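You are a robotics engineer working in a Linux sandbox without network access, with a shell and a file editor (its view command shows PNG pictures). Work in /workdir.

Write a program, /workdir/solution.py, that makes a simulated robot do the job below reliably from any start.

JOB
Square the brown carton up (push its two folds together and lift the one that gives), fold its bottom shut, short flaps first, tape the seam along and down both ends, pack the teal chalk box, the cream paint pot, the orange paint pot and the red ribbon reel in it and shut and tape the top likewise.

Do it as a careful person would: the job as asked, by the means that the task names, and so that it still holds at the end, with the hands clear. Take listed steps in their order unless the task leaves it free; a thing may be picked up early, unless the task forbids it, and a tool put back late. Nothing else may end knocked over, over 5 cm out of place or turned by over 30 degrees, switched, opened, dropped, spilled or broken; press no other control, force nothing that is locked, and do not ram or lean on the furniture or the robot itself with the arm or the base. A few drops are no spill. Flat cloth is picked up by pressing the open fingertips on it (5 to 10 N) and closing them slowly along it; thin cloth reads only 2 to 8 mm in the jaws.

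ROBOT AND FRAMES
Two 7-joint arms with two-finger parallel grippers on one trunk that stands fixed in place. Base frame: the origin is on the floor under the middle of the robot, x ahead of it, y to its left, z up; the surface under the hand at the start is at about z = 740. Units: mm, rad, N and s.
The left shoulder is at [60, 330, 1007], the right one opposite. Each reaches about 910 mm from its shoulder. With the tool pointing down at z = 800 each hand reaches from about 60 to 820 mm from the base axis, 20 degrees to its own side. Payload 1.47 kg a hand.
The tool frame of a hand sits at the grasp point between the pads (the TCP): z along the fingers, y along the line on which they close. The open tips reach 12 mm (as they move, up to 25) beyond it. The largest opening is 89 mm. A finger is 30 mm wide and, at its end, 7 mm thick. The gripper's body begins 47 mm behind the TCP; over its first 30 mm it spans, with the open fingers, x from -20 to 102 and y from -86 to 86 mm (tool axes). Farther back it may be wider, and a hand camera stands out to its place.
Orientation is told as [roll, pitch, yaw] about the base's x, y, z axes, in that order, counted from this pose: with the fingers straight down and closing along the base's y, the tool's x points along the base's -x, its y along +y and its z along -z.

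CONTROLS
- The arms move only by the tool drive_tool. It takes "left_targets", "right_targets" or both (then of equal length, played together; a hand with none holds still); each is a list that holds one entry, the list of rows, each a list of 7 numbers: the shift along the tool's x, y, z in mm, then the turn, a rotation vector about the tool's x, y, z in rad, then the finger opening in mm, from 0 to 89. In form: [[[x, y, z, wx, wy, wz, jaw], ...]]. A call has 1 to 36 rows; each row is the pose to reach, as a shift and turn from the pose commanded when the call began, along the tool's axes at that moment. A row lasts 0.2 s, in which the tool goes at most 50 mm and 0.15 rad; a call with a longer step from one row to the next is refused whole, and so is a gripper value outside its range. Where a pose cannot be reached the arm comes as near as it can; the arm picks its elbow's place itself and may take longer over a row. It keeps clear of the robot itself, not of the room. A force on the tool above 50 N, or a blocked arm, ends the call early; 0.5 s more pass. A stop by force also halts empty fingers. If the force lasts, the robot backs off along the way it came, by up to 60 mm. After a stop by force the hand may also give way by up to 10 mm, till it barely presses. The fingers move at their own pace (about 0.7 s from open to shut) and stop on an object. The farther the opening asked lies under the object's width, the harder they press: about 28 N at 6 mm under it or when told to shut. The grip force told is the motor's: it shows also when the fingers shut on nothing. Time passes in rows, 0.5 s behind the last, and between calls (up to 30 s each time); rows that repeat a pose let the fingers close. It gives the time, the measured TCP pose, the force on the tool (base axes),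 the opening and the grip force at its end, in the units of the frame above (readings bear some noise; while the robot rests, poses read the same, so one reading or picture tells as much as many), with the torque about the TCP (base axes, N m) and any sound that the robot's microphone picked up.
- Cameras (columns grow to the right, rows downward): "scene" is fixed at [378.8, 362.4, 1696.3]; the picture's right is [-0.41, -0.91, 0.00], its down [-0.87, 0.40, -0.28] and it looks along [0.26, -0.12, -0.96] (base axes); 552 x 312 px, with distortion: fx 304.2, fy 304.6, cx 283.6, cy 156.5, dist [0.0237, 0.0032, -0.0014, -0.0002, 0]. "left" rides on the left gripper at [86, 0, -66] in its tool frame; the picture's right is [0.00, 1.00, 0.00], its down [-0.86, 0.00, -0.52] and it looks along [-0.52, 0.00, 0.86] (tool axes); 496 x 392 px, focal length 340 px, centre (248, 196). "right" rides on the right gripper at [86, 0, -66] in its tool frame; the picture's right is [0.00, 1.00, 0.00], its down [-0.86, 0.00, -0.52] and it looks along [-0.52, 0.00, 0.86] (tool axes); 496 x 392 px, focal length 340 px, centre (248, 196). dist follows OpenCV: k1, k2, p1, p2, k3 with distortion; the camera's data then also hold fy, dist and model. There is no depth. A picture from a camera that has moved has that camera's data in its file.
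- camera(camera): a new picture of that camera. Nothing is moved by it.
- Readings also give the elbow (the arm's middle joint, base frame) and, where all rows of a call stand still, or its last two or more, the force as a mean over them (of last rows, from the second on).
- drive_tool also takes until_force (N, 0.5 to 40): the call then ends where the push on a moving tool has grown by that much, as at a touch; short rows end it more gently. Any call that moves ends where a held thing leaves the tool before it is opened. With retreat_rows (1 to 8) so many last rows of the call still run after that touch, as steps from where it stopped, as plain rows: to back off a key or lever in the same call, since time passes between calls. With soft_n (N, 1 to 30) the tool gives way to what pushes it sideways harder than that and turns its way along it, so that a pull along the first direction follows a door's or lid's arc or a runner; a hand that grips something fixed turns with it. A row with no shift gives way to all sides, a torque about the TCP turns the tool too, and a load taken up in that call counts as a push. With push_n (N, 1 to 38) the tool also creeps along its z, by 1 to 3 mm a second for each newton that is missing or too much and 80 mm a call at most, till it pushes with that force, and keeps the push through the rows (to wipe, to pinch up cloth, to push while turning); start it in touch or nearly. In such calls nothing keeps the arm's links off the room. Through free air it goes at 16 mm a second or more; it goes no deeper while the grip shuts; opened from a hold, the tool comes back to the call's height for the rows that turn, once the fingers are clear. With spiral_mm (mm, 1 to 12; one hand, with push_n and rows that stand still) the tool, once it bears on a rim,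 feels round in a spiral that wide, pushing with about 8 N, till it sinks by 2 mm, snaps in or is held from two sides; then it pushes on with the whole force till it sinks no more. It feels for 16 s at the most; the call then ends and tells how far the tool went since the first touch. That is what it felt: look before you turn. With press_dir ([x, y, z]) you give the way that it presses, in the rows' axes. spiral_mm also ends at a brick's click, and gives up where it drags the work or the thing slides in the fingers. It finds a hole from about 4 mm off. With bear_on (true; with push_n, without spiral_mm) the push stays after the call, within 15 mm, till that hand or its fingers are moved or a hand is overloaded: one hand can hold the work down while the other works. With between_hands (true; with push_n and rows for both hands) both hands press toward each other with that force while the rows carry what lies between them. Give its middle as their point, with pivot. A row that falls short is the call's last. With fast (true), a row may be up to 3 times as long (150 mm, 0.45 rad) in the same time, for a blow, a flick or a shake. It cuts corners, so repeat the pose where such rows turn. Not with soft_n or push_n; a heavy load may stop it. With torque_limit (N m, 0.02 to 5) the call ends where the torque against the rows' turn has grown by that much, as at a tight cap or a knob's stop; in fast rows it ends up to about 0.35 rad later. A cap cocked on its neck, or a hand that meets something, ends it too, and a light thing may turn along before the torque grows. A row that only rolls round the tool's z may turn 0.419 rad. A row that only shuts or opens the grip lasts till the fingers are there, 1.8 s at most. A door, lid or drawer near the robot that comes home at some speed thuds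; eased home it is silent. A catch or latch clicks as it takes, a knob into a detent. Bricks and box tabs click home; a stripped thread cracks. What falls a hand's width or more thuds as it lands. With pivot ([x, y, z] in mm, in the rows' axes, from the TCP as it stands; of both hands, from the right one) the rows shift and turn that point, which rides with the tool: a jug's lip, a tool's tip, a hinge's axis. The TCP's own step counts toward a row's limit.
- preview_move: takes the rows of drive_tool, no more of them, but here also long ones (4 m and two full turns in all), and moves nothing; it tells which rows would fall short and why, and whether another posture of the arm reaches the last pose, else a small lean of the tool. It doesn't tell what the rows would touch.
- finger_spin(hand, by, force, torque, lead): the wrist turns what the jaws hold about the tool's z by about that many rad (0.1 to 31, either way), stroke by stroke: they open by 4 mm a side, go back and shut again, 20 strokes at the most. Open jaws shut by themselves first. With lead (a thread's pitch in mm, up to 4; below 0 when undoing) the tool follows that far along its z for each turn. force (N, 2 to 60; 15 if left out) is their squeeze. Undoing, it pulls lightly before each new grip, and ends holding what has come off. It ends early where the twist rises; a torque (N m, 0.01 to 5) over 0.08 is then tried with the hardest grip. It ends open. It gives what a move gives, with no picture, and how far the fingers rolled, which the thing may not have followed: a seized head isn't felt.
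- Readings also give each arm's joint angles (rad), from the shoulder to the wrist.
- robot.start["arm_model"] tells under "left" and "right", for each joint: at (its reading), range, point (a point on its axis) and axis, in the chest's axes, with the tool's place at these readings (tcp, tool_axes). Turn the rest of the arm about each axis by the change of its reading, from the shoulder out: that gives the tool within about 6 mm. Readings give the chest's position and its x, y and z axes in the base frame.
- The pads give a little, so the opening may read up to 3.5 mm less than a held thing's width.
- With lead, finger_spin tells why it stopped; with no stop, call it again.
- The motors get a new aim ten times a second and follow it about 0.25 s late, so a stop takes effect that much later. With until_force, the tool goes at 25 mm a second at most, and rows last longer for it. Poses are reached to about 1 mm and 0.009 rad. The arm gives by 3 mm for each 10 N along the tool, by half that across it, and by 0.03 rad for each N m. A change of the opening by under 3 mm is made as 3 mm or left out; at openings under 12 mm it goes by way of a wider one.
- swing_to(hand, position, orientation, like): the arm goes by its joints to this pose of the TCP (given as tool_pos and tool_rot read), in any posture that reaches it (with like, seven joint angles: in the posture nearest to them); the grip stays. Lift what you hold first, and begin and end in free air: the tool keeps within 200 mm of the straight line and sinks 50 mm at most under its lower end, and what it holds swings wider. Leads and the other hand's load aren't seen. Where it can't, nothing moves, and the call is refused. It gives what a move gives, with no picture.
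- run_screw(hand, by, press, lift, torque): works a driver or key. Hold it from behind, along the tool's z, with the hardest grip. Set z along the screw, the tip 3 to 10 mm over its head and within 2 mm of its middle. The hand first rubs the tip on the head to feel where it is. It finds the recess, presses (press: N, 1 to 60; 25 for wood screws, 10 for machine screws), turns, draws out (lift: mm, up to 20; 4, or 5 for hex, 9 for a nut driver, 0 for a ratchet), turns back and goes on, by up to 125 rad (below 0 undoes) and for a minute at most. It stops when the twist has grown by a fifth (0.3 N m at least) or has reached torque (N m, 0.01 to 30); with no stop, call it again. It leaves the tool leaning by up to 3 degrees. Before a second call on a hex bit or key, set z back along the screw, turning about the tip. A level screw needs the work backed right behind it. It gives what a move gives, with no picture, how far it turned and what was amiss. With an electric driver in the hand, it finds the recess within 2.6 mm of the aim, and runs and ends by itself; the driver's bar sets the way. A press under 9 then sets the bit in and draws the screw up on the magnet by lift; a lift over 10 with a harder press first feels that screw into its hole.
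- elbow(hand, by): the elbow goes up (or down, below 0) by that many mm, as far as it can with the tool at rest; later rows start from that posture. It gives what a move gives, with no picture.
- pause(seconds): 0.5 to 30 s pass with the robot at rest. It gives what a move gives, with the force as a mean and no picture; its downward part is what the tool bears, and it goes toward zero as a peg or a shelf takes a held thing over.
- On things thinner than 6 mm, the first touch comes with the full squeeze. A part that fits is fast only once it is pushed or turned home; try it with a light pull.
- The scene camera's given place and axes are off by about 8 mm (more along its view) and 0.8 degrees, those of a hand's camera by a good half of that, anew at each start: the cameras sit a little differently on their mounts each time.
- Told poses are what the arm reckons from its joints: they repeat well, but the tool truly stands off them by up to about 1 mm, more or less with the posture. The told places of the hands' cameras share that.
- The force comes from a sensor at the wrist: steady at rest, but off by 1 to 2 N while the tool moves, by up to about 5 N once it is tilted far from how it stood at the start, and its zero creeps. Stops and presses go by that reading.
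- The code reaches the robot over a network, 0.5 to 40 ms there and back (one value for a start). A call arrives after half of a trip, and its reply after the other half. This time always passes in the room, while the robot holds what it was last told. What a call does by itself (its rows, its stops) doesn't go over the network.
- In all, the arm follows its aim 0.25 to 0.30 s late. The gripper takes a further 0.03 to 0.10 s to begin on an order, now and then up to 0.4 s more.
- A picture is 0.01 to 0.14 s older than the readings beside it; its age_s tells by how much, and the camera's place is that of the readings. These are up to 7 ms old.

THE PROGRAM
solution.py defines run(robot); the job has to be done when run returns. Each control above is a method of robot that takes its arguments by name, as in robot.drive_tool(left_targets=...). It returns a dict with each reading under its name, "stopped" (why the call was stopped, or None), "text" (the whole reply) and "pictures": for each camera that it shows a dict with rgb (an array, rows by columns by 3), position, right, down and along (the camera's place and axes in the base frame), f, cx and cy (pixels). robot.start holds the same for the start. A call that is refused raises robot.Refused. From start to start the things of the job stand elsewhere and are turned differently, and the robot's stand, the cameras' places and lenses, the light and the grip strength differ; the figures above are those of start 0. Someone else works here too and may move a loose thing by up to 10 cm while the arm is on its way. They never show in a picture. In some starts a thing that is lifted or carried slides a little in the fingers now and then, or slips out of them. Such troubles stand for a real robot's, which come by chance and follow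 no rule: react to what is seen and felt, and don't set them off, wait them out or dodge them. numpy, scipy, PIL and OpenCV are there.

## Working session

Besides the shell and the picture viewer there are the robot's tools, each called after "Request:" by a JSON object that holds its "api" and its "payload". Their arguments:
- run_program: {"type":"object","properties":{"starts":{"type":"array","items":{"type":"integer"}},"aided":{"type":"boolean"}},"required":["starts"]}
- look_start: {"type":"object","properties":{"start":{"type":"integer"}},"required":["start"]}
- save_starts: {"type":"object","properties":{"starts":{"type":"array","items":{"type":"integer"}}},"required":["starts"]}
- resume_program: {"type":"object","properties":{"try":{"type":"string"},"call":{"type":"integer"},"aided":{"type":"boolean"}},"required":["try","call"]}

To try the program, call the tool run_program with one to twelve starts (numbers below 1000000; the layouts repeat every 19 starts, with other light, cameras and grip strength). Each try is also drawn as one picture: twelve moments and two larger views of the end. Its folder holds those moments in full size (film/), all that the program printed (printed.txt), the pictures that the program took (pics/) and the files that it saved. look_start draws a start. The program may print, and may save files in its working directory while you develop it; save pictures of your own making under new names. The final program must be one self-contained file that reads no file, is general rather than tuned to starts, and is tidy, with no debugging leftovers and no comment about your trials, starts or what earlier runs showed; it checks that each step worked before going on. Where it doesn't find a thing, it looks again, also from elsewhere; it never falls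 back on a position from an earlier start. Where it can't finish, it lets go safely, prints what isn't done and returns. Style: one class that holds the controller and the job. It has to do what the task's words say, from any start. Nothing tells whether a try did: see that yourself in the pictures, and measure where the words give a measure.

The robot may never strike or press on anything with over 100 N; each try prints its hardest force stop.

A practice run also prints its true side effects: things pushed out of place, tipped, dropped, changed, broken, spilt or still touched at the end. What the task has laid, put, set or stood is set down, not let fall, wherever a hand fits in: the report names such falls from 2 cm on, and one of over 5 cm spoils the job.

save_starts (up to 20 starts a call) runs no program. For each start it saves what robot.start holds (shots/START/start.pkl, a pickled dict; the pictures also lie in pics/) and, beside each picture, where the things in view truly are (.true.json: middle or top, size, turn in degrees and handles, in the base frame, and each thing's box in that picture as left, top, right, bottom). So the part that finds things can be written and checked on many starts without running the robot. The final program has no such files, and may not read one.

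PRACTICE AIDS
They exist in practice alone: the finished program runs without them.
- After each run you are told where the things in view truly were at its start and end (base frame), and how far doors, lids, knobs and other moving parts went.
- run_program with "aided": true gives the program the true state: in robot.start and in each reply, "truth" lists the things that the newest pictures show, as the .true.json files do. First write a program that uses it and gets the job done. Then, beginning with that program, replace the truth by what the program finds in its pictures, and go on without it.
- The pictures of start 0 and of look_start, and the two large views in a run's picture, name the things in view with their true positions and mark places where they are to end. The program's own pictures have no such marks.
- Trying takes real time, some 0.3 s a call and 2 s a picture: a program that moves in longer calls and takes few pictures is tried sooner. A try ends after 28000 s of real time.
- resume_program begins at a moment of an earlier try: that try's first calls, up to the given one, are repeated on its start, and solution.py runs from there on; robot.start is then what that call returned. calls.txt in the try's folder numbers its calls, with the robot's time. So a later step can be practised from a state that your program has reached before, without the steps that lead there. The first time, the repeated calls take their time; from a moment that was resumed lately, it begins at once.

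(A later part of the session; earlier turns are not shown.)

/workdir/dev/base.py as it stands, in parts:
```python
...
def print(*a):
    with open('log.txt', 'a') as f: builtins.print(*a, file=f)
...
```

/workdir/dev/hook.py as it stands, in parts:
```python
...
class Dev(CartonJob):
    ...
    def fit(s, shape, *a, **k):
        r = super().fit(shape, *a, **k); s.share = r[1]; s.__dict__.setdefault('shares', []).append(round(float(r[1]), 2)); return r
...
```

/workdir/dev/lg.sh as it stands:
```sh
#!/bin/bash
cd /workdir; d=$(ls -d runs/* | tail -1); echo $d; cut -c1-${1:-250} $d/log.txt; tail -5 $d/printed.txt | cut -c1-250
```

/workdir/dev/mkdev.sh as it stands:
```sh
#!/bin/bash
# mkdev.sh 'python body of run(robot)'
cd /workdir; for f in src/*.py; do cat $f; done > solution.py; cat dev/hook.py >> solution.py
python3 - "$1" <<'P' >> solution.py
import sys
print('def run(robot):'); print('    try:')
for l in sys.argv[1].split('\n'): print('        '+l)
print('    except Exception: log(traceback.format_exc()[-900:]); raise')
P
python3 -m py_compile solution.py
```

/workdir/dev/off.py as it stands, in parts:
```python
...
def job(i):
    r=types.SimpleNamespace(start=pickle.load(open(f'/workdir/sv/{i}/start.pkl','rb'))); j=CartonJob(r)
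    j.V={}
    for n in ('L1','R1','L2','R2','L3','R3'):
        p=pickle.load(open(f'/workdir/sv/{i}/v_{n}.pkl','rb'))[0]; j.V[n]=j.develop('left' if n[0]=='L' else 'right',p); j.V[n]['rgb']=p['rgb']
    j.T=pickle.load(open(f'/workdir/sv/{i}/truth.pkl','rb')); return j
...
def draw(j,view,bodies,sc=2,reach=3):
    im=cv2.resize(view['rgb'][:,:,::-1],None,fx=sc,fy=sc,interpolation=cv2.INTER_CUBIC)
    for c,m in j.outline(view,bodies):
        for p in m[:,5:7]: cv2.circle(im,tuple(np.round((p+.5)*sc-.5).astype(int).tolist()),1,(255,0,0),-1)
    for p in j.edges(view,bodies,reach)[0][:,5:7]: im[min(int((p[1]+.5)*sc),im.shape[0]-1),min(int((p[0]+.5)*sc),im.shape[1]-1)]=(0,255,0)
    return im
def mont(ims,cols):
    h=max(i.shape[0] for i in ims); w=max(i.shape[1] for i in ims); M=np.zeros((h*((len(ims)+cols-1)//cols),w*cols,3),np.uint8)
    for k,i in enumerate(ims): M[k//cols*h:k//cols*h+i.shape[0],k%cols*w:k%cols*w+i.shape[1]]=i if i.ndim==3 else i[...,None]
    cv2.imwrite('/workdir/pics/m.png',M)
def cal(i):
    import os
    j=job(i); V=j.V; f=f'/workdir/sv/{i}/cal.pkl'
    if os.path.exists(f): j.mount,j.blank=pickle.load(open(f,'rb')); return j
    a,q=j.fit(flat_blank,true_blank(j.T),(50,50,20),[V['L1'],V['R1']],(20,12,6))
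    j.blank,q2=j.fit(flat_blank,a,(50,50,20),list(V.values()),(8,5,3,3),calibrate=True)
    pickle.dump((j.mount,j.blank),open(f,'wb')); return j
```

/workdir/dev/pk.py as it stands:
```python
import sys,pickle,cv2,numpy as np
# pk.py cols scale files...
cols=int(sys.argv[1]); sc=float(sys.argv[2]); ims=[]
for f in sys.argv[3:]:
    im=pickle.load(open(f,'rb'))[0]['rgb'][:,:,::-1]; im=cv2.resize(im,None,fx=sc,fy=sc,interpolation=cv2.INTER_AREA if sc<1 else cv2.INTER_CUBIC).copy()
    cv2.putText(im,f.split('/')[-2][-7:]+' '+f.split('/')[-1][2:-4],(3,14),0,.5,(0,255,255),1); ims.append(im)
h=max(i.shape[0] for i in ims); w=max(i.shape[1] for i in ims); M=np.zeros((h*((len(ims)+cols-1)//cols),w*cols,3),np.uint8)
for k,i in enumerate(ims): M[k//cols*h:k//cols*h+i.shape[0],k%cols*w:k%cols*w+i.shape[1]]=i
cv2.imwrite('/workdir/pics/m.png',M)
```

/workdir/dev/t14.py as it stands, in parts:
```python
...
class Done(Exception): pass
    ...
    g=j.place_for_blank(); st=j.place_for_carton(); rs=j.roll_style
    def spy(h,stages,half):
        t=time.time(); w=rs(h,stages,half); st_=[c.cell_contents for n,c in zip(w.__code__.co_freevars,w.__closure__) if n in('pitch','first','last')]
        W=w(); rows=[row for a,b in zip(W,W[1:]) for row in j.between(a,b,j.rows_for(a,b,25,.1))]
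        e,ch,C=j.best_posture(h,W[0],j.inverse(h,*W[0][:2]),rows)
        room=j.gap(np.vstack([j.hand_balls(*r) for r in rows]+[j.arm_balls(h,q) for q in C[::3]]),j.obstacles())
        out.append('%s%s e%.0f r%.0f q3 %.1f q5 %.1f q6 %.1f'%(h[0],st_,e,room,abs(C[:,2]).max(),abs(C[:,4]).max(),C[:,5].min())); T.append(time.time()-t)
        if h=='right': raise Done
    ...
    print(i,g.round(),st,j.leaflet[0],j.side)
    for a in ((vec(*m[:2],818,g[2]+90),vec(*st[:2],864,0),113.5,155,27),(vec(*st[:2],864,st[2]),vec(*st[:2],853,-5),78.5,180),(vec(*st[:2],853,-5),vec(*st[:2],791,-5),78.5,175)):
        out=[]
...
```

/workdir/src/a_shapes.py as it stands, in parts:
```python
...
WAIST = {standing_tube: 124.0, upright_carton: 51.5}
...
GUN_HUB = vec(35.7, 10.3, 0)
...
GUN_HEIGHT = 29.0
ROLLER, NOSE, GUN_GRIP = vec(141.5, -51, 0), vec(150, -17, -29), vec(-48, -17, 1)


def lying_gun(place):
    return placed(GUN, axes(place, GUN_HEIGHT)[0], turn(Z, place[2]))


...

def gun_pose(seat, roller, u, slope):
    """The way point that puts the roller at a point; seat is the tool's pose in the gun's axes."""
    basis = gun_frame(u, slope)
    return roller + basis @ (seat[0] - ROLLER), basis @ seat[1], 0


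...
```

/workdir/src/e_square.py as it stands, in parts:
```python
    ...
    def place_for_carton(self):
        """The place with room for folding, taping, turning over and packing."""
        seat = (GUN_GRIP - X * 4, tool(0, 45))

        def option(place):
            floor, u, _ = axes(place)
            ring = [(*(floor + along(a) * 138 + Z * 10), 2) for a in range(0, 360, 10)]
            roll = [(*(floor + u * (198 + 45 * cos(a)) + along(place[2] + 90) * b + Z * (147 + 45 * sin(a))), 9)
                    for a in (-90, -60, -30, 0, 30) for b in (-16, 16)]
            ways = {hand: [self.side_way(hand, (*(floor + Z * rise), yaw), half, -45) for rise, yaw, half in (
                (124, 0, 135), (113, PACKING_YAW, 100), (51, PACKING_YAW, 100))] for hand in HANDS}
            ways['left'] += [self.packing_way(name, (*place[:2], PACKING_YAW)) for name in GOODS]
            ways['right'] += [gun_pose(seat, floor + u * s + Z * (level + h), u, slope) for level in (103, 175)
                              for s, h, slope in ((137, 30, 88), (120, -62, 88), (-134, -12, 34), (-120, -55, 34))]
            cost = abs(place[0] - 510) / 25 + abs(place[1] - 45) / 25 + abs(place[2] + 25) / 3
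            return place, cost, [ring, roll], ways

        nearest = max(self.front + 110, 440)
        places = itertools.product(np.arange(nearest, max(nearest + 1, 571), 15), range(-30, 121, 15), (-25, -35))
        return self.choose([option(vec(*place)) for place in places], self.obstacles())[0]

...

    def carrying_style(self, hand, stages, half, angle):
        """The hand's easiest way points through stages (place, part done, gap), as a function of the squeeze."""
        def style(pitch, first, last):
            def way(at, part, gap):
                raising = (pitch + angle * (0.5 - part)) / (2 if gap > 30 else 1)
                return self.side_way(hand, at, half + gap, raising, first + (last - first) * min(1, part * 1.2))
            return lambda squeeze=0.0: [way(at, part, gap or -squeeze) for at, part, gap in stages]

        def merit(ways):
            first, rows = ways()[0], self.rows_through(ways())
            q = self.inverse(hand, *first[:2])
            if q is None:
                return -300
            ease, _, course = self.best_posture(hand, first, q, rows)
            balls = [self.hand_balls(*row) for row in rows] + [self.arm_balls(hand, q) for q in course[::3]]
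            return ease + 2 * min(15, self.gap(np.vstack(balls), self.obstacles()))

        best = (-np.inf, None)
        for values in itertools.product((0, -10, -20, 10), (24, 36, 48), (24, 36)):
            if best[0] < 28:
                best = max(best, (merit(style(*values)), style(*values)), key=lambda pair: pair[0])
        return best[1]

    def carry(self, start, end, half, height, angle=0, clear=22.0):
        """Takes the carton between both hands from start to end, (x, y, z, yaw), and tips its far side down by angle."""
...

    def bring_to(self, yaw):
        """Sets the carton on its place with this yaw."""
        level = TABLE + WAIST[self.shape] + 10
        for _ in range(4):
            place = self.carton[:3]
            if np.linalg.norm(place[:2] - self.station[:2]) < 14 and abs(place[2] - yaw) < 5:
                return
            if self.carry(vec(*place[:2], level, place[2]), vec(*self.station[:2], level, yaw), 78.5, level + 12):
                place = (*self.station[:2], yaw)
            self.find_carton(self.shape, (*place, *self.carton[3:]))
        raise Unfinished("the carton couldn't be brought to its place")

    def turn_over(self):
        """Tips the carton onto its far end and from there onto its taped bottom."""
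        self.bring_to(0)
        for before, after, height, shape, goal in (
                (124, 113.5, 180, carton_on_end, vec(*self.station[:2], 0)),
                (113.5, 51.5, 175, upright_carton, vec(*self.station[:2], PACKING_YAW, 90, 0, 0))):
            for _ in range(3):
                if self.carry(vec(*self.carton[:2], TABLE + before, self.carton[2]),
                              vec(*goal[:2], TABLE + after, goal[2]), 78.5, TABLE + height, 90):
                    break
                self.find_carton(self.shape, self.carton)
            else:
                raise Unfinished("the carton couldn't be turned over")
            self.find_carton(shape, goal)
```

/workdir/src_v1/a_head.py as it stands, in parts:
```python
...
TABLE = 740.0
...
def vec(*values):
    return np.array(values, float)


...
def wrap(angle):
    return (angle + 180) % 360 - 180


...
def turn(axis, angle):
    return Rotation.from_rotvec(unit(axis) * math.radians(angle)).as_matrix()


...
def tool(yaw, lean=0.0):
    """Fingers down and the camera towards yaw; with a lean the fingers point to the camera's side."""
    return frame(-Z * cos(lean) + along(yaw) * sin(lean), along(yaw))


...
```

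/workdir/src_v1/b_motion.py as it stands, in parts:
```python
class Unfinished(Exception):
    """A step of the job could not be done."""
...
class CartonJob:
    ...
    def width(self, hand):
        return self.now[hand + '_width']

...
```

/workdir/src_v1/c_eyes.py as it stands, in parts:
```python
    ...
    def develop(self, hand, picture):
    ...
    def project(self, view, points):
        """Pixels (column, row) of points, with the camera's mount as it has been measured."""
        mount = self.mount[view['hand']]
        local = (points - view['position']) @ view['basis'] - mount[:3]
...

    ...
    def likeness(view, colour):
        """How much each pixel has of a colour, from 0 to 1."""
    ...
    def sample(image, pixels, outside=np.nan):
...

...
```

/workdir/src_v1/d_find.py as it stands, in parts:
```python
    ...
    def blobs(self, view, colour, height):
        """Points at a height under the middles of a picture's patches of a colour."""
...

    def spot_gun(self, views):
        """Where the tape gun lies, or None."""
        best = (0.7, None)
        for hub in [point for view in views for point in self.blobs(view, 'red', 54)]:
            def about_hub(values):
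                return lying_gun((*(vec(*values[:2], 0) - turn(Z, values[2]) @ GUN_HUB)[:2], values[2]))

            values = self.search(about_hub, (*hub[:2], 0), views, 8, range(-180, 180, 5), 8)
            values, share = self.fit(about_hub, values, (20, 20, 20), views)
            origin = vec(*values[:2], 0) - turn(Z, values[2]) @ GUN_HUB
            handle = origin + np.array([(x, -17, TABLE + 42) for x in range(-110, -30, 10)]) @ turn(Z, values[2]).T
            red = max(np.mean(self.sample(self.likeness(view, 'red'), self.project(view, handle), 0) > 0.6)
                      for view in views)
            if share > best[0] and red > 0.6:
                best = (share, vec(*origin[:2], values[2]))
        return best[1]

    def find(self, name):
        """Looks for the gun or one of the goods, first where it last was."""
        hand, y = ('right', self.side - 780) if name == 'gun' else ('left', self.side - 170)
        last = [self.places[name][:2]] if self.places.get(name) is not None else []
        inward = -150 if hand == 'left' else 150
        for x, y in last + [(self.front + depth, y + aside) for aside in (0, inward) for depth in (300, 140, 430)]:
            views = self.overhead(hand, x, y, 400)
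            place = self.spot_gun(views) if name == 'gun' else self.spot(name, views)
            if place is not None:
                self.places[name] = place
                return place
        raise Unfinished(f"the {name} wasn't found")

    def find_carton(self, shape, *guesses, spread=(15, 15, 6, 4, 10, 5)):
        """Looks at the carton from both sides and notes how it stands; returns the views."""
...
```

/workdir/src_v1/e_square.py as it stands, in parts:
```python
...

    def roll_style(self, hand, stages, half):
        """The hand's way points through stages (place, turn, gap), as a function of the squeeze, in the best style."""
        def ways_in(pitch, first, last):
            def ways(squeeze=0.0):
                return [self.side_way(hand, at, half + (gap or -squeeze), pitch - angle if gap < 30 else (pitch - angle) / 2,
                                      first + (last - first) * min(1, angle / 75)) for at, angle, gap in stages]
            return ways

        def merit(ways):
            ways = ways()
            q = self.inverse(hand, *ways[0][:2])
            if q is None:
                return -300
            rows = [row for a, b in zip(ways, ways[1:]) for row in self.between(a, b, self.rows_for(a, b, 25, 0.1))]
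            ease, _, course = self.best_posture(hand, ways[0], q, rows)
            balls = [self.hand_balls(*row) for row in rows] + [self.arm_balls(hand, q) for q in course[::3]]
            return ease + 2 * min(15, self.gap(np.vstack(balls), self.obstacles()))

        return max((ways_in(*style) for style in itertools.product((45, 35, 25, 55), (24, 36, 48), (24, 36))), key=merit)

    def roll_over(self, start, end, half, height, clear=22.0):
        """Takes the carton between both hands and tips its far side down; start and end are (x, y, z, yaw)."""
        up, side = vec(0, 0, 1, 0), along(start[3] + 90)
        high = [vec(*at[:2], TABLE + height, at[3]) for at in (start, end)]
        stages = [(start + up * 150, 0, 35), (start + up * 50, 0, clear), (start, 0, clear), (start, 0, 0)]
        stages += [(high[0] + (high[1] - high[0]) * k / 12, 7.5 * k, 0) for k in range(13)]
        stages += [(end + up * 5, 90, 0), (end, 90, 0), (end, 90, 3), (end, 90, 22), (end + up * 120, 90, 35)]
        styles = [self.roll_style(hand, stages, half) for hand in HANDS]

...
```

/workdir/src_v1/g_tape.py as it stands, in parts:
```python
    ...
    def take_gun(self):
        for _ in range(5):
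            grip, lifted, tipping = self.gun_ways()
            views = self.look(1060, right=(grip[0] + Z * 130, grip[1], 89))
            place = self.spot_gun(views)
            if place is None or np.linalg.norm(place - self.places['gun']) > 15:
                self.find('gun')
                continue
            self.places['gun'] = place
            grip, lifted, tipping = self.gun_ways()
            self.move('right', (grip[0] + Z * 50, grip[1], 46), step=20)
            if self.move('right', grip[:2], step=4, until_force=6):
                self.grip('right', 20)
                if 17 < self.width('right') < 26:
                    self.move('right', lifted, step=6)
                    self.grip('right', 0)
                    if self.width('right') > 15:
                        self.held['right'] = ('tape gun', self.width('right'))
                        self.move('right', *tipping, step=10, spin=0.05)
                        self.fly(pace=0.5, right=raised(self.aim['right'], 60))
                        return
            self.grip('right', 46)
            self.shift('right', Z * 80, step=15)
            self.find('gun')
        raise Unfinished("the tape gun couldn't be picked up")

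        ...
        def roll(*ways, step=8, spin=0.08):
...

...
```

```bash
cd /workdir && python3 - <<'P'
s=open('src/e_square.py').read()
s=s.replace("""                raising = (pitch + angle * (0.5 - part)) / (2 if gap > 30 else 1)
""","""                raising = pitch + angle * (0.5 - part) / (2 if gap > 30 else 1)
""")
s=s.replace("itertools.product((0, -10, -20, 10), (24, 36, 48), (24, 36))","itertools.product((0, -10, -20, 10) if angle else (0, 15, 30, -15), (24, 36, 48), (24, 36))")
a=s.index("    def bring_to("); b=s.index("    def turn_over")
s=s[:a]+'''    def bring_to(self, yaw):
        """Sets the carton on its place with this yaw; from far round it is first held by its ends."""
        level = TABLE + WAIST[self.shape] + 10
        for _ in range(5):
            place = self.carton[:3]
            if np.linalg.norm(place[:2] - self.station[:2]) < 14 and abs(place[2] - yaw) < 5:
                return
            across, half, goal = (90, 113.5, -52) if place[2] < -62 else (0, 78.5, yaw)
            if self.carry(vec(*place[:2], level, place[2] + across), vec(*self.station[:2], level, goal + across),
                          half, level + 12):
                place = (*self.station[:2], goal)
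            self.find_carton(self.shape, (*place, *self.carton[3:]))
        raise Unfinished("the carton couldn't be brought to its place")

'''+s[b:]
open('src/e_square.py','w').write(s)
s=open('dev/t14.py').read()
a=s.index("    for a in (("); b=s.index("        out=[]")
s=s[:a]+"    for a in ((vec(*st[:2],874,0),vec(*st[:2],874,38),113.5,886),(vec(*st[:2],874,-52),vec(*st[:2],874,-25),78.5,886),(vec(*st[:2],874,-25),vec(*st[:2],874,0),78.5,886),(vec(*st[:2],864,0),vec(*st[:2],853,0),78.5,920,90),(vec(*st[:2],801,-5),vec(*st[:2],801,-25),78.5,813)):\n"+s[b:]
s=s.replace('roll_style','carrying_style').replace('roll_over','carry').replace('def spy(h,stages,half)','def spy(h,stages,half,angle)').replace('rs(h,stages,half); st_=[c.cell_contents for n,c in zip(w.__code__.co_freevars,w.__closure__)','rs(h,stages,half,angle); f=dict(zip(w.__code__.co_freevars,w.__closure__))["way"].cell_contents; st_=[c.cell_contents for n,c in zip(f.__code__.co_freevars,f.__closure__)')
open('dev/t14.py','w').write(s)
P
cd dev && (python3 t14.py 1 6 7  > /tmp/a.txt & python3 t14.py 13 18 15 > /tmp/b.txt; wait; cat /tmp/a.txt /tmp/b.txt)
```

```text
1 [ 426.   24. -100.] [470.  45. -25.] 687.8672116341465 474.0
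     l[24, 24, 0] e-0 r40 q3 0.3 q5 0.7 q6 0.5 | r[24, 24, 0] e0 r80 q3 0.1 q5 0.6 q6 0.7 0s
     l[24, 24, 0] e0 r32 q3 0.1 q5 0.5 q6 1.0 | r[24, 24, -15] e-7 r139 q3 0.3 q5 0.7 q6 0.3 4s
     l[24, 24, 0] e-1 r41 q3 0.1 q5 0.6 q6 0.8 | r[24, 24, -15] e0 r109 q3 0.1 q5 0.7 q6 0.7 2s
     l[48, 24, -10] e0 r17 q3 0.1 q5 1.8 q6 0.7 | r[48, 24, 0] e-1 r46 q3 0.1 q5 2.3 q6 0.4 3s
     l[24, 24, 0] e0 r36 q3 0.1 q5 0.7 q6 0.7 | r[24, 24, -15] e0 r45 q3 0.1 q5 0.9 q6 0.5 2s
6 [493. 132. -92.] [497. 120. -25.] 787.5587851926573 576.0
     l[24, 24, 0] e0 r102 q3 0.2 q5 0.7 q6 0.6 | r[24, 24, 0] e0 r89 q3 0.1 q5 0.6 q6 0.7 0s
     l[24, 24, 0] e0 r114 q3 0.1 q5 0.5 q6 1.1 | r[48, 24, 30] e-13 r149 q3 0.4 q5 1.8 q6 0.3 3s
     l[24, 24, 0] e0 r109 q3 0.0 q5 0.6 q6 0.9 | r[24, 24, -15] e0 r108 q3 0.1 q5 0.7 q6 0.7 2s
     l[36, 24, 0] e0 r64 q3 0.1 q5 1.9 q6 0.5 | r[48, 36, -10] e-1 r45 q3 0.1 q5 2.2 q6 0.4 2s
     l[24, 24, 0] e0 r36 q3 0.1 q5 0.6 q6 0.7 | r[24, 24, -15] e0 r48 q3 0.1 q5 0.9 q6 0.5 2s
7 [607.  43. -90.] [547.  45. -25.] 893.0 524.0
     l[24, 24, 0] e-1 r92 q3 0.2 q5 0.6 q6 0.4 | r[24, 24, 0] e0 r106 q3 0.1 q5 0.5 q6 0.8 0s
     l[24, 24, 15] e0 r108 q3 0.1 q5 0.7 q6 0.8 | r[24, 24, -15] e-2 r169 q3 0.1 q5 0.7 q6 0.4 2s
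     l[24, 24, 0] e0 r101 q3 0.0 q5 0.6 q6 0.8 | r[24, 24, 0] e0 r134 q3 0.0 q5 0.6 q6 0.5 0s
     l[36, 24, 0] e-2 r89 q3 0.1 q5 2.1 q6 0.4 | r[48, 24, 0] e0 r72 q3 0.1 q5 2.1 q6 0.5 1s
     l[24, 24, 0] e0 r69 q3 0.1 q5 0.6 q6 0.7 | r[24, 24, -15] e0 r73 q3 0.1 q5 0.8 q6 0.6 2s
13 [408.  -2. -90.] [440.  45. -25.] 669.5 472.0
     l[36, 24, 0] e-1 r39 q3 0.5 q5 0.9 q6 0.5 | r[24, 24, 0] e0 r77 q3 0.1 q5 0.6 q6 0.7 0s
     l[24, 24, 0] e0 r50 q3 0.1 q5 0.5 q6 1.0 | r[24, 24, 30] e-8 r201 q3 0.3 q5 1.4 q6 0.3 4s
     l[36, 24, 15] e0 r40 q3 0.2 q5 0.9 q6 0.5 | r[24, 24, -15] e0 r134 q3 0.1 q5 0.7 q6 0.7 3s
     l[48, 24, -20] e-1 r25 q3 0.1 q5 1.6 q6 0.8 | r[48, 36, 0] e0 r83 q3 0.1 q5 2.3 q6 0.5 4s
     l[24, 24, 0] e0 r39 q3 0.1 q5 0.7 q6 0.6 | r[24, 24, -15] e0 r89 q3 0.1 q5 1.0 q6 0.5 2s
18 [520. 140. -90.] [515.  75. -25.] 734.5146974174082 574.0
     l[24, 24, 0] e0 r120 q3 0.2 q5 0.7 q6 0.5 | r[24, 24, 0] e0 r64 q3 0.1 q5 0.6 q6 0.7 0s
     l[24, 24, 0] e0 r51 q3 0.1 q5 0.5 q6 1.1 | r[24, 24, -15] e-5 r65 q3 0.1 q5 0.7 q6 0.3 3s
     l[24, 24, 0] e0 r125 q3 0.0 q5 0.6 q6 0.8 | r[24, 24, 0] e-1 r72 q3 0.0 q5 0.6 q6 0.4 0s
     l[36, 24, 0] e-0 r73 q3 0.0 q5 2.1 q6 0.4 | r[48, 24, 0] e-1 r34 q3 0.1 q5 2.3 q6 0.4 1s
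     l[24, 24, 0] e0 r81 q3 0.1 q5 0.6 q6 0.7 | r[24, 24, 0] e-8 r20 q3 0.1 q5 0.8 q6 0.2 2s
15 [532.  80. -90.] [515.  45. -25.] 752.5146974174082 522.0
     l[24, 24, 0] e-1 r90 q3 0.3 q5 0.7 q6 0.4 | r[24, 24, 0] e0 r84 q3 0.1 q5 0.6 q6 0.8 0s
     l[24, 24, 0] e0 r68 q3 0.1 q5 0.5 q6 1.1 | r[24, 24, -15] e-4 r136 q3 0.2 q5 0.7 q6 0.4 3s
     l[24, 24, 0] e0 r94 q3 0.0 q5 0.6 q6 0.8 | r[24, 24, 0] e-1 r113 q3 0.1 q5 0.6 q6 0.4 0s
     l[36, 36, 0] e-2 r85 q3 0.1 q5 2.2 q6 0.4 | r[48, 24, 0] e0 r48 q3 0.1 q5 2.2 q6 0.5 1s
     l[24, 24, 0] e0 r98 q3 0.1 q5 0.6 q6 0.7 | r[24, 24, -15] e0 r51 q3 0.1 q5 0.8 q6 0.6 2s
```

```bash
cd /workdir && dev/mkdev.sh "j=Dev(robot); j.verbose=('fold_flaps',); j.work()"
```

```text
(no output)
```

Request:
{"api": "run_program", "payload": {"starts": [1], "aided": true}}

```text
start 1: the program crashed; ended at 333 s after 140 calls; force stops 0; side effects: tape gun is still touched; picture: runs/055_start1/film.png
truly, at the start (base frame, mm): brown carton middle [499.0, 70.0, 742.0], turned -95.0 degrees; teal chalk box middle [579.0, 355.0, 752.0], turned 55.0 degrees; brown carton inside top [457.0, 73.0, 819.0], turned -95.0 degrees; cream paint pot middle [490.0, 285.0, 767.0], turned 79.0 degrees; orange paint pot middle [388.0, 333.0, 767.0], turned 154.0 degrees; red ribbon reel middle [592.0, 251.0, 755.0], turned 109.0 degrees; brown carton back wall middle [487.0, -80.0, 751.0], turned to 178.0 degrees (shut 90.0, open 0.0); brown carton back bottom flap middle [401.0, -73.0, 751.0], turned to 0.0 degrees (shut 90.0, open 0.0); brown carton back top flap middle [573.0, -87.0, 751.0], turned to 0.0 degrees (shut 90.0, open 0.0); brown carton front bottom flap middle [413.0, 76.0, 742.0], turned to -0.0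 degrees (shut 90.0, open 0.0); brown carton left wall middle [502.0, 105.0, 748.0], turned to 2.0 degrees (shut 90.0, open 0.0); brown carton left bottom flap middle [420.0, 111.0, 748.0], turned to 0.0 degrees (shut 90.0, open 0.0); brown carton front top flap middle [585.0, 63.0, 742.0], turned to -0.0 degrees (shut 90.0, open 0.0); red tape gun middle [459.0, -300.0, 769.0], turned 14.0 degrees; brown carton left top flap middle [584.0, 98.0, 748.0], turned to 0.0 degrees (shut 90.0, open 0.0); carton leaflet middle [784.0, 4.0, 873.0], turned -85.0 degrees
truly, at the end (base frame, mm): brown carton middle [440.0, -20.0, 864.0], turned -25.0 degrees; brown carton inside top [473.0, 49.0, 906.0], turned -25.0 degrees; orange paint pot middle [388.0, 333.0, 767.0], turned 154.0 degrees; red ribbon reel middle [592.0, 251.0, 755.0], turned 109.0 degrees; red tape gun middle [535.0, -283.0, 942.0], turned 13.0 degrees; brown carton left bottom flap middle [406.0, 81.0, 911.0], turned to 86.3 degrees (shut 90.0, open 0.0); brown carton back bottom flap middle [495.0, 96.0, 941.0], turned to 41.7 degrees (shut 90.0, open 0.0); yellow taper candle middle [572.0, -508.0, 807.0], turned -90.0 degrees; brown carton left wall middle [372.0, 97.0, 864.0], turned to 90.1 degrees (shut 90.0, open 0.0); orange pumpkin pick middle [500.0, -508.0, 782.0], turned -121.0 degrees; red rose pick middle [425.0, -507.0, 777.0], turned -27.0 degrees; brown carton front bottom flap middle [452.0, 4.0, 939.0], turned to 44.9 degrees (shut 90.0, open 0.0); brown carton back wall middle [505.0, 119.0, 864.0], turned to 89.9 degrees (shut 90.0, open 0.0); brown carton right bottom flap middle [540.0, 18.0, 910.0], turned to 86.6 degrees (shut 90.0, open 0.0); green hydrangea pick middle [500.0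, -580.0, 783.0], turned 67.0 degrees; little chalk sign middle [571.0, -580.0, 782.0], turned -90.0 degrees
truly, parts that move: brown carton back wall turns from 90 (shut) to 0 (open) degrees: 178 at the start, 45 to 178 on the way, 89.9 at the end; brown carton back bottom flap turns from 90 (shut) to 0 (open) degrees: 0 at the start, 0 to 85.4 on the way, 41.7 at the end; brown carton back top flap turns from 90 (shut) to 0 (open) degrees: 0 at the start, 0 to 3.1 on the way, 1 at the end; brown carton front bottom flap turns from 90 (shut) to 0 (open) degrees: -0 at the start, -1.3 to 81.5 on the way, 44.9 at the end; brown carton left wall turns from 90 (shut) to 0 (open) degrees: 2 at the start, 2 to 135 on the way, 90.1 at the end; brown carton left bottom flap turns from 90 (shut) to 0 (open) degrees: 0 at the start, 0 to 89.6 on the way, 86.3 at the end; brown carton front top flap turns from 90 (shut) to 0 (open) degrees: -0 at the start, -1 to 0.6 on the way, 0.6 at the end; brown carton left top flap turns from 90 (shut) to 0 (open) degrees: 0 at the start, 0 to 0 on the way, 0 at the end
Traceback (most recent call last):
  File "solution.py", line 1629, in run
    j=Dev(robot); j.verbose=('fold_flaps',); j.work()
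                                             ~~~~~~^^
  File "solution.py", line 1528, in work
    step()
    ~~~~^^
  File "solution.py", line 1450, in tape
    self.lay_tape()
    ~~~~~~~~~~~~~^^
  File "solution.py", line 1593, in wrapped
    try: r = inner(s, *a, **k)
             ~~~~~^^^^^^^^^^^^
  File "solution.py", line 1404, in lay_tape
    self.ensure(self.fly(1000, 0.6, right=roller(137, 30, 88, -170)), "the tape gun can't be brought to the carton")
                                          ~~~~~~^^^^^^^^^^^^^^^^^^^
  File "solution.py", line 1390, in roller
    return gun_pose(self.seat, top + u * s + v * aside + Z * h, u, slope)
  File "solution.py", line 223, in gun_pose
    return roller + basis @ (seat[0] - ROLLER), basis @ seat[1], 0
                             ~~~~^^^
TypeError: 'NoneType' object is not subscriptable
```

```bash
cd /workdir; dev/lg.sh 190 | tail -n +9
```

```text
#78 carry True [ 0  4  1 15  4 19 18] [ 1  4  0 15  5 19 19] swings 8
#81 find_carton standing_tube [471.3  44.2 -90.4  89.1   0.8   0.5] [0.81, 0.81] C[394  45 864] y-90 t90 lW=90
#89 carry True [ 0 -8  2 26  5 10 23] [ 2  4  1 13  4 15 12] swings 8
#92 find_carton standing_tube [469.2  44.6 -51.5  90.4   0.8   1. ] [0.8, 0.8] C[409  -2 864] y-51 t90 lW=89
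#100 carry True [ 0  1  2 18  4 14 12] [ 4 -3  0 23  5 10 22] swings 8
#103 find_carton standing_tube [469.3  44.5 -25.4  90.6   0.5   0.6] [0.76, 0.76] C[436 -24 864] y-25 t90 lW=89
  #104 fold_flaps<s  l[ 548   26 1041] F[-0.1  0.  -0.2] w89 r[ 322   94 1051] F[ 0.3 -0.5  0. ] w0  C[436 -24 864] y-25 t90 lW=89
  #105 fold_flaps<s  l[ 547   26 1041] F[ 0.  -0.2 -0.2] w89 r[ 322   94 1040] F[ 0.2 -0.3  0.6] w0  C[436 -24 864] y-25 t90 lW=89
  #106 fold_flaps<s  l[548  25 992] F[ 0.  -0.2 -0.1] w89 r[325  92 989] F[-0.1 -0.6  0. ] w0  C[436 -24 864] y-25 t90 lW=89
  #107 fold_flaps<s  l[478  59 926] F[ 1.2 -1.8  4.6] w89 r[389  63 939] F[1.7 0.  2.5] w0  C[440 -26 864] y-25 t90 lB=88 lW=91 rB=88
  #108 fold_flaps<s  l[478  60 926] F[ 0.7 -0.8  4.5] w89 r[ 347  -26 1001] F[ 0.2 -0.5  0. ] w0  C[440 -25 864] y-25 t90 fB=-1 lB=88 lW=91 rB=89
  #109 fold_flaps<s  l[478  61 925] F[1.1 0.7 4.2] w89 r[379  39 964] F[-0.9 -1.3  5.8] w0  C[442 -21 864] y-26 t90 bT=2 fB=54 lB=89 lW=92 rB=89
  #110 fold_flaps<s  l[ 490   86 1033] F[ 0.1  0.  -0.3] w89 r[379  39 964] F[-0.9 -1.3  5.6] w0  C[442 -21 864] y-26 t90 bT=2 fB=55 lB=86 lW=92 rB=89
  #111 fold_flaps<s  l[ 489   86 1033] F[-0.3 -0.3  0. ] w89 r[383  47 950] F[ 0.2 -0.8  9.7] w0  C[442 -20 864] y-26 t90 bT=3 fB=77 lB=88 lW=92 rB=89
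  #112 fold_flaps<s  l[ 443  175 1002] F[ 0.1 -0.7  0.1] w0 r[382  47 948] F[-0.1 -1.   8. ] w0  C[442 -21 864] y-26 t90 bT=2 fB=80 lB=89 lW=92 rB=89
  #113 fold_flaps<s  l[414 112 941] F[0.4 0.5 5. ] w0 r[382  46 947] F[-0.4 -1.5  6.5] w0  C[442 -21 864] y-26 t90 bB=85 bT=1 fB=82 lB=90 lW=92 rB=90
  #114 fold_flaps<s  l[ 436  162 1054] F[ 0.3 -0.5  0. ] w0 r[ 355   -9 1058] F[ 0.1 -0.5 -0.7] w0  C[440 -20 864] y-25 t90 bB=42 bT=1 fB=45 lB=86 lW=90 rB=87
#114 fold_flaps C[440 -20 864] y-25 t90 bB=42 bT=1 fB=45 lB=86 lW=90 rB=87
#119 find_carton standing_tube [472.6  49.9 -25.4  91.4  86.   44.3] [0.78, 0.78] C[440 -20 864] y-25 t90 bB=42 bT=1 fB=45 lB=86 lW=90 rB=87
#127 find gun [ 458.6 -300.7   13.6] gun[ 0 -1  0]
#131 find gun [ 458.7 -300.7   13.6] gun[ 0 -1  0]
#140 take_gun [ 458.5 -301.3   13.5] 44.8 [-55.5 -17.   -3.2]
#140 lay_tape RAISED TypeError("'NoneType' object is not subscriptable") C[440 -20 864] y-25 t90 bB=42 fB=45 lB=86 lW=90 rB=87
 j=Dev(robot); j.verbose=('fold_flaps',); j.work()
                                             ~~~~~~^^
  File "solution.py", line 1528, in work
    step()
    ~~~~^^
  File "solution.py", line 1450, in tape
    self.lay_tape()
    ~~~~~~~~~~~~~^^
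  File "solution.py", line 1593, in wrapped
    try: r = inner(s, *a, **k)
             ~~~~~^^^^^^^^^^^^
  File "solution.py", line 1404, in lay_tape
    self.ensure(self.fly(1000, 0.6, right=roller(137, 30, 88, -170)), "the tape gun can't be brought to the carton")
                                          ~~~~~~^^^^^^^^^^^^^^^^^^^
  File "solution.py", line 1390, in roller
    return gun_pose(self.seat, top + u * s + v * aside + Z * h, u, slope)
  File "solution.py", line 223, in gun_pose
    return roller + basis @ (seat[0] - ROLLER), basis @ seat[1], 0
                             ~~~~^^^
TypeError: 'NoneType' object is not subscriptable

    return gun_pose(self.seat, top + u * s + v * aside + Z * h, u, slope)
  File "solution.py", line 223, in gun_pose
    return roller + basis @ (seat[0] - ROLLER), basis @ seat[1], 0
                             ~~~~^^^
TypeError: 'NoneType' object is not subscriptable
```

```bash
cd /workdir && sed -n 119,141p runs/055_start1/calls.txt | tr '\n' ';'; ls runs/055_start1/v_1[23]* runs/055_start1/s_1[1-4]*; python3 dev/pk.py 3 0.8 runs/055_start1/v_1[23]*r.pkl
```

```text
119 291.1 s camera;120 295.6 s drive_tool;121 296.9 s swing_to;122 298.0 s swing_to;123 299.1 s swing_to;124 304.2 s drive_tool;125 304.2 s camera;126 307.3 s drive_tool;127 307.4 s camera;128 310.3 s drive_tool;129 310.3 s camera;130 313.4 s drive_tool;131 313.4 s camera;132 316.3 s drive_tool;133 316.3 s camera;134 318.0 s drive_tool;135 321.2 s drive_tool;136 322.5 s drive_tool;137 326.1 s drive_tool;138 327.2 s drive_tool;139 330.6 s drive_tool;140 332.8 s drive_tool;runs/055_start1/s_114.pkl
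runs/055_start1/s_119.pkl
runs/055_start1/s_127.pkl
runs/055_start1/s_131.pkl
runs/055_start1/s_140.pkl
runs/055_start1/v_125r.pkl
runs/055_start1/v_127r.pkl
runs/055_start1/v_129r.pkl
runs/055_start1/v_131r.pkl
runs/055_start1/v_133r.pkl
```

View /workdir/pics/m.png

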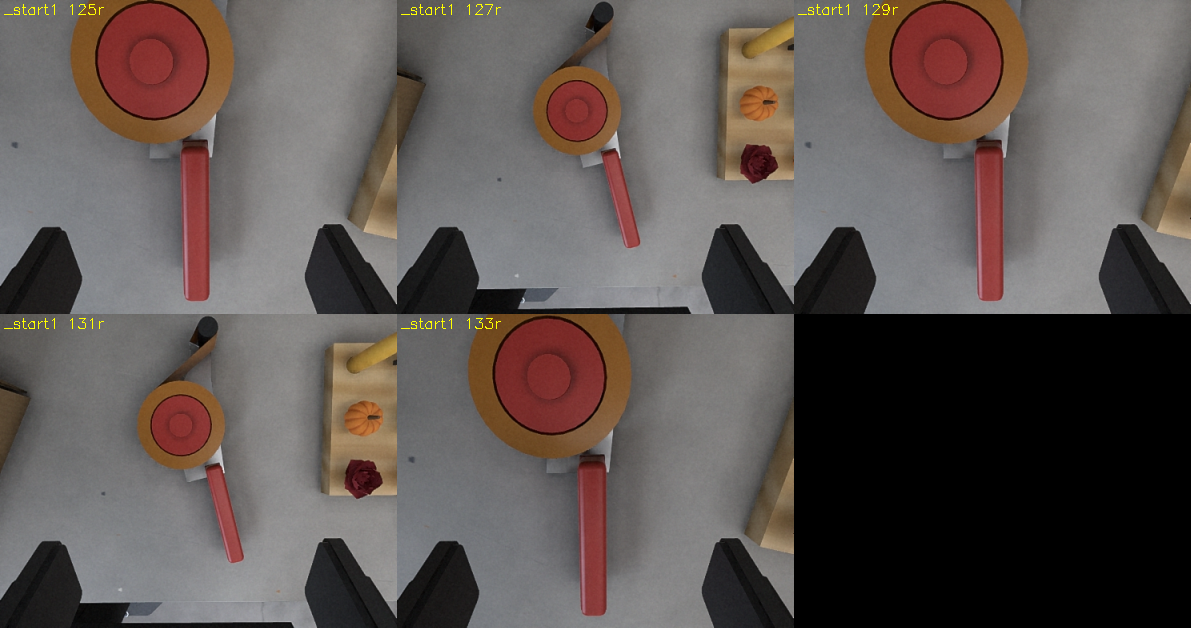

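```bash
cd /workdir/dev && cat >> off.py <<'P'
def load(j,f):
    p,T,rd,mount,grey=pickle.load(open(f,'rb')); j.now={**j.now,**rd}; j.mount=mount; j.grey=dict(grey); h='left' if f.endswith('l.pkl') else 'right'
    v=j.develop(h,p); v['rgb']=p['rgb']; v['T']={t['name']:t for t in T}; return v
P
cat > t15.py <<'P'
from off import *
j=job(1); ims=[]
f0=j.fit
def f(*a,**k):
    r=f0(*a,**k); print('   fit',a[1],r); return r
j.fit=f
for n in (125,127,133):
    v=load(j,f'/workdir/runs/055_start1/v_{n}r.pkl'); print(n,j.spot_gun([v]),v['T']['red tape gun']['centre'],v['T']['red tape gun']['yaw'])
    ims.append(draw(j,v,lying_gun((458.6,-301,13.6)),1))
    ims.append((j.likeness(v,'red')*255).astype(np.uint8))
mont(ims[:4],2)
P
python3 t15.py
```

```text
   fit [ 491.3 -286.2  155. ] (array([ 491. , -283. ,  155.5]), np.float64(0.9340659340659341))
   fit [ 394.1 -327.6 -170. ] (array([ 397.8, -317.6, -174.2]), np.float64(0.03137254901960784))
125 None [459.0, -300.0, 769.0] 14.0
   fit [ 489.5 -279.7   15. ] (array([ 490.9, -282.3,   13.6]), np.float64(0.9545454545454546))
   fit [ 432.1 -518.6   50. ] (array([ 428.3, -520.6,   47.6]), np.float64(0.10227272727272728))
   fit [ 386.5 -336.2    0. ] (array([ 388.7, -324.1,   -0.3]), np.float64(0.05))
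127 [ 458.6 -300.7   13.6] [459.0, -300.0, 769.0] 14.0
   fit [ 491.1 -286.1   10. ] (array([ 490.8, -282.9,   13.5]), np.float64(0.9222222222222223))
   fit [ 393.7 -327.7 -170. ] (array([ 397.3, -326.2, -176.7]), np.float64(0.023529411764705882))
133 [ 458.5 -301.3   13.5] [459.0, -300.0, 769.0] 14.0
```

View /workdir/pics/m.png

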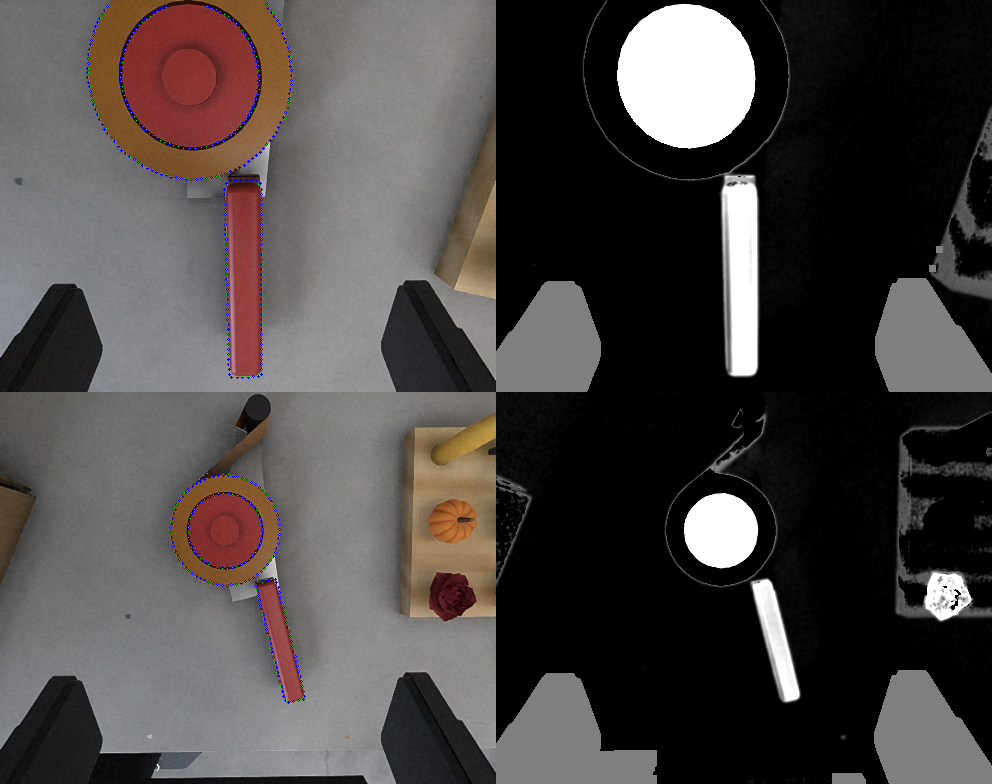

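```bash
cd /workdir && python3 - <<'P'
s=open('src/d_find.py').read()
a=s.index("    def spot_gun("); b=s.index("    def find(self")
s=s[:a]+'''    def spot_gun(self, views):
        """Where the tape gun lies, or None: its red handle leads away from the red hub of its roll."""
        handle = np.array([(x, -17, -12) for x in range(-130, -30, 10)]) - GUN_HUB
        best = (0.7, None)
        for view in views:
            for hub in self.blobs(view, 'red', 54):
                lines = np.array([hub + handle @ turn(Z, yaw).T for yaw in range(360)])
                red = self.sample(cv2.GaussianBlur(self.likeness(view, 'red'), (0, 0), 4), self.project(view, lines), 0)
                yaw = wrap(red.mean(axis=1).argmax())
                if red.mean(axis=1).max() > 0.45:
                    place, share = self.fit(lying_gun, (*(hub - turn(Z, yaw) @ GUN_HUB)[:2], yaw), (20, 20, 20), views)
                    best = max(best, (share, place), key=lambda pair: pair[0])
        return best[1]

'''+s[b:]
open('src/d_find.py','w').write(s)
s=open('src/a_shapes.py').read()
s=s.replace('''def lying_gun(''','''GUN_SEAT = (vec(-55, -17, -2), tool(0, 45))


def lying_gun(''').replace("vec(-48, -17, 1)\n\n\nGUN_SEAT","vec(-48, -17, 1)\nGUN_SEAT")
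open('src/a_shapes.py','w').write(s)
s=open('src/e_square.py').read()
s=s.replace("        seat = (GUN_GRIP - X * 4, tool(0, 45))\n\n","").replace("gun_pose(seat,","gun_pose(GUN_SEAT,")
open('src/e_square.py','w').write(s)
s=open('src/g_tape.py').read()
s=s.replace("""                        self.held['right'] = ('tape gun', self.width('right'))
""","""                        self.held['right'], self.seat = ('tape gun', self.width('right')), GUN_SEAT
""")
open('src/g_tape.py','w').write(s)
P
cat > dev/t15.py <<'P'
from off import *
j=job(1)
for n in (125,127,133):
    v=load(j,f'/workdir/runs/055_start1/v_{n}r.pkl'); print(n,j.spot_gun([v]))
for i in range(19):
    j=cal(i); t=j.T['red tape gun']; out=[]
    for n in ('R1','R2','R3'):
        p=j.spot_gun([j.V[n]]); out.append(None if p is None else (p-vec(*t['centre'][:2],t['yaw'])).round())
    print(i,t['centre'],t['yaw'],*out)
P
cd dev; python3 t15.py; cd ..; dev/mkdev.sh "robot.start['arm_model']=pickle.load(open('/workdir/sv/1/start.pkl','rb'))['arm_model']
j=Dev(robot); restore(j,'/workdir/runs/055_start1/s_119.pkl'); j.verbose=('lay_tape','hold_fl','put_gun','put_in'); j.tape(); j.turn_over(); j.pack()"
```

```text
125 [ 458.7 -301.4   13.5]
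127 [ 458.6 -300.7   13.6]
133 [ 458.5 -301.3   13.5]
0 [603.0, -267.0, 769.0] 34.0 None None [ 1. -1.  0.]
1 [459.0, -300.0, 769.0] 14.0 None None [-0. -1. -0.]
2 [497.0, -228.0, 769.0] 13.0 None [ 2.  2. -0.] [ 2. -0. -0.]
3 [519.0, -296.0, 769.0] 10.0 None [-1.  1. -0.] [ 2.  0. -0.]
4 [536.0, -307.0, 769.0] 0.0 None [-3. -0.  0.] [-3. -1.  0.]
5 [582.0, -225.0, 769.0] 19.0 None [ 4. -1.  0.] [3. 0. 0.]
6 [581.0, -146.0, 769.0] 7.0 None [2. 1. 0.] [ 2. -0.  0.]
7 [712.0, -234.0, 769.0] 5.0 None [2. 1. 0.] None
8 [700.0, -286.0, 769.0] 2.0 None [-1. -1. -0.] None
9 [582.0, -243.0, 769.0] 8.0 None [ 0. -0. -1.] [ 1. -1. -0.]
10 [619.0, -222.0, 769.0] 1.0 None [ 1. -0.  0.] None
11 [669.0, -246.0, 769.0] 10.0 None [1. 0. 0.] [ 0. -1.  0.]
12 [501.0, -317.0, 769.0] 23.0 None [ 2.  0. -0.] [ 2.  1. -0.]
13 [449.0, -345.0, 769.0] 4.0 None [ 4. -1.  0.] [ 3. -1.  1.]
14 [482.0, -296.0, 769.0] 31.0 None [ 2.  1. -1.] [ 3.  1. -0.]
15 [598.0, -231.0, 769.0] 5.0 None [ 2. -2.  1.] [ 0. -1.  1.]
16 [519.0, -246.0, 769.0] 10.0 None [ 1. -2.  0.] [ 1. -1.  0.]
17 [619.0, -274.0, 769.0] 17.0 None [ 2. -0.  0.] [ 1. -0.  0.]
18 [487.0, -146.0, 769.0] 12.0 None None None
```

Request:
{"api": "resume_program", "payload": {"try": "055_start1", "call": 119, "aided": true}}

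```text
start 1: the program crashed; ended at 328 s after 15 calls; force stops 0; side effects: tape gun is still touched; picture: runs/056_start1/film.png
truly, at the start (base frame, mm): brown carton middle [499.0, 70.0, 742.0], turned -95.0 degrees; teal chalk box middle [579.0, 355.0, 752.0], turned 55.0 degrees; brown carton inside top [457.0, 73.0, 819.0], turned -95.0 degrees; cream paint pot middle [490.0, 285.0, 767.0], turned 79.0 degrees; orange paint pot middle [388.0, 333.0, 767.0], turned 154.0 degrees; red ribbon reel middle [592.0, 251.0, 755.0], turned 109.0 degrees; brown carton back wall middle [487.0, -80.0, 751.0], turned to 178.0 degrees (shut 90.0, open 0.0); brown carton back bottom flap middle [401.0, -73.0, 751.0], turned to 0.0 degrees (shut 90.0, open 0.0); brown carton back top flap middle [573.0, -87.0, 751.0], turned to 0.0 degrees (shut 90.0, open 0.0); brown carton front bottom flap middle [413.0, 76.0, 742.0], turned to -0.0 degrees (shut 90.0, open 0.0); brown carton left wall middle [502.0, 105.0, 748.0], turned to 2.0 degrees (shut 90.0, open 0.0); brown carton left bottom flap middle [420.0, 111.0, 748.0], turned to 0.0 degrees (shut 90.0, open 0.0); brown carton front top flap middle [585.0, 63.0, 742.0], turned to -0.0 degrees (shut 90.0, open 0.0); red tape gun middle [459.0, -300.0, 769.0], turned 14.0 degrees; brown carton left top flap middle [584.0, 98.0, 748.0], turned to 0.0 degrees (shut 90.0, open 0.0); carton leaflet middle [784.0, 4.0, 873.0], turned -85.0 degrees
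truly, at the end (base frame, mm): brown carton middle [440.0, -20.0, 864.0], turned -25.0 degrees; teal chalk box middle [579.0, 355.0, 752.0], turned 55.0 degrees; brown carton inside top [473.0, 49.0, 906.0], turned -25.0 degrees; cream paint pot middle [490.0, 285.0, 767.0], turned 79.0 degrees; orange paint pot middle [388.0, 333.0, 767.0], turned 154.0 degrees; red ribbon reel middle [592.0, 251.0, 755.0], turned 109.0 degrees; red tape gun middle [566.0, -181.0, 1085.0], turned 21.0 degrees; brown carton left bottom flap middle [406.0, 81.0, 911.0], turned to 86.3 degrees (shut 90.0, open 0.0); brown carton back bottom flap middle [495.0, 96.0, 941.0], turned to 41.7 degrees (shut 90.0, open 0.0); brown carton left wall middle [372.0, 97.0, 864.0], turned to 90.1 degrees (shut 90.0, open 0.0); brown carton front bottom flap middle [452.0, 4.0, 939.0], turned to 44.9 degrees (shut 90.0, open 0.0); brown carton right bottom flap middle [540.0, 18.0, 910.0], turned to 86.6 degrees (shut 90.0, open 0.0); brown carton back wall middle [505.0, 119.0, 864.0], turned to 89.9 degrees (shut 90.0, open 0.0); brown carton left top flap middle [372.0, 97.0, 782.0], turned to 0.0 degrees (shut 90.0, open 0.0); brown carton back top flap middle [505.0, 118.0, 778.0], turned to 1.0 degrees (shut 90.0, open 0.0); brown carton front top flap middle [441.0, -20.0, 778.0], turned to 0.6 degrees (shut 90.0, open 0.0)
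truly, parts that move: brown carton back wall turns from 90 (shut) to 0 (open) degrees: 178 at the start, 45 to 178 on the way, 89.9 at the end; brown carton back bottom flap turns from 90 (shut) to 0 (open) degrees: 0 at the start, 0 to 85.4 on the way, 41.7 at the end; brown carton back top flap turns from 90 (shut) to 0 (open) degrees: 0 at the start, 0 to 3.1 on the way, 1 at the end; brown carton front bottom flap turns from 90 (shut) to 0 (open) degrees: -0 at the start, -1.3 to 81.5 on the way, 44.9 at the end; brown carton left wall turns from 90 (shut) to 0 (open) degrees: 2 at the start, 2 to 135 on the way, 90.1 at the end; brown carton left bottom flap turns from 90 (shut) to 0 (open) degrees: 0 at the start, 0 to 89.6 on the way, 86.3 at the end; brown carton front top flap turns from 90 (shut) to 0 (open) degrees: -0 at the start, -1 to 0.6 on the way, 0.6 at the end; brown carton left top flap turns from 90 (shut) to 0 (open) degrees: 0 at the start, 0 to 0 on the way, 0 at the end
Traceback (most recent call last):
  File "solution.py", line 1626, in run
    j=Dev(robot); restore(j,'/workdir/runs/055_start1/s_119.pkl'); j.verbose=('lay_tape','hold_fl','put_gun','put_in'); j.tape(); j.turn_over(); j.pack()
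                                                                                                                        ~~~~~~^^
  File "solution.py", line 1446, in tape
    self.lay_tape()
    ~~~~~~~~~~~~~^^
  File "solution.py", line 1589, in wrapped
    try: r = inner(s, *a, **k)
             ~~~~~^^^^^^^^^^^^
  File "solution.py", line 1401, in lay_tape
    self.ensure(self.measure_seat(), "the tape gun doesn't sit in the hand as it should")
    ~~~~~~~~~~~^^^^^^^^^^^^^^^^^^^^^^^^^^^^^^^^^^^^^^^^^^^^^^^^^^^^^^^^^^^^^^^^^^^^^^^^^^
  File "solution.py", line 594, in ensure
    raise Unfinished(trouble)
<run_path>.Unfinished: the tape gun doesn't sit in the hand as it should
```

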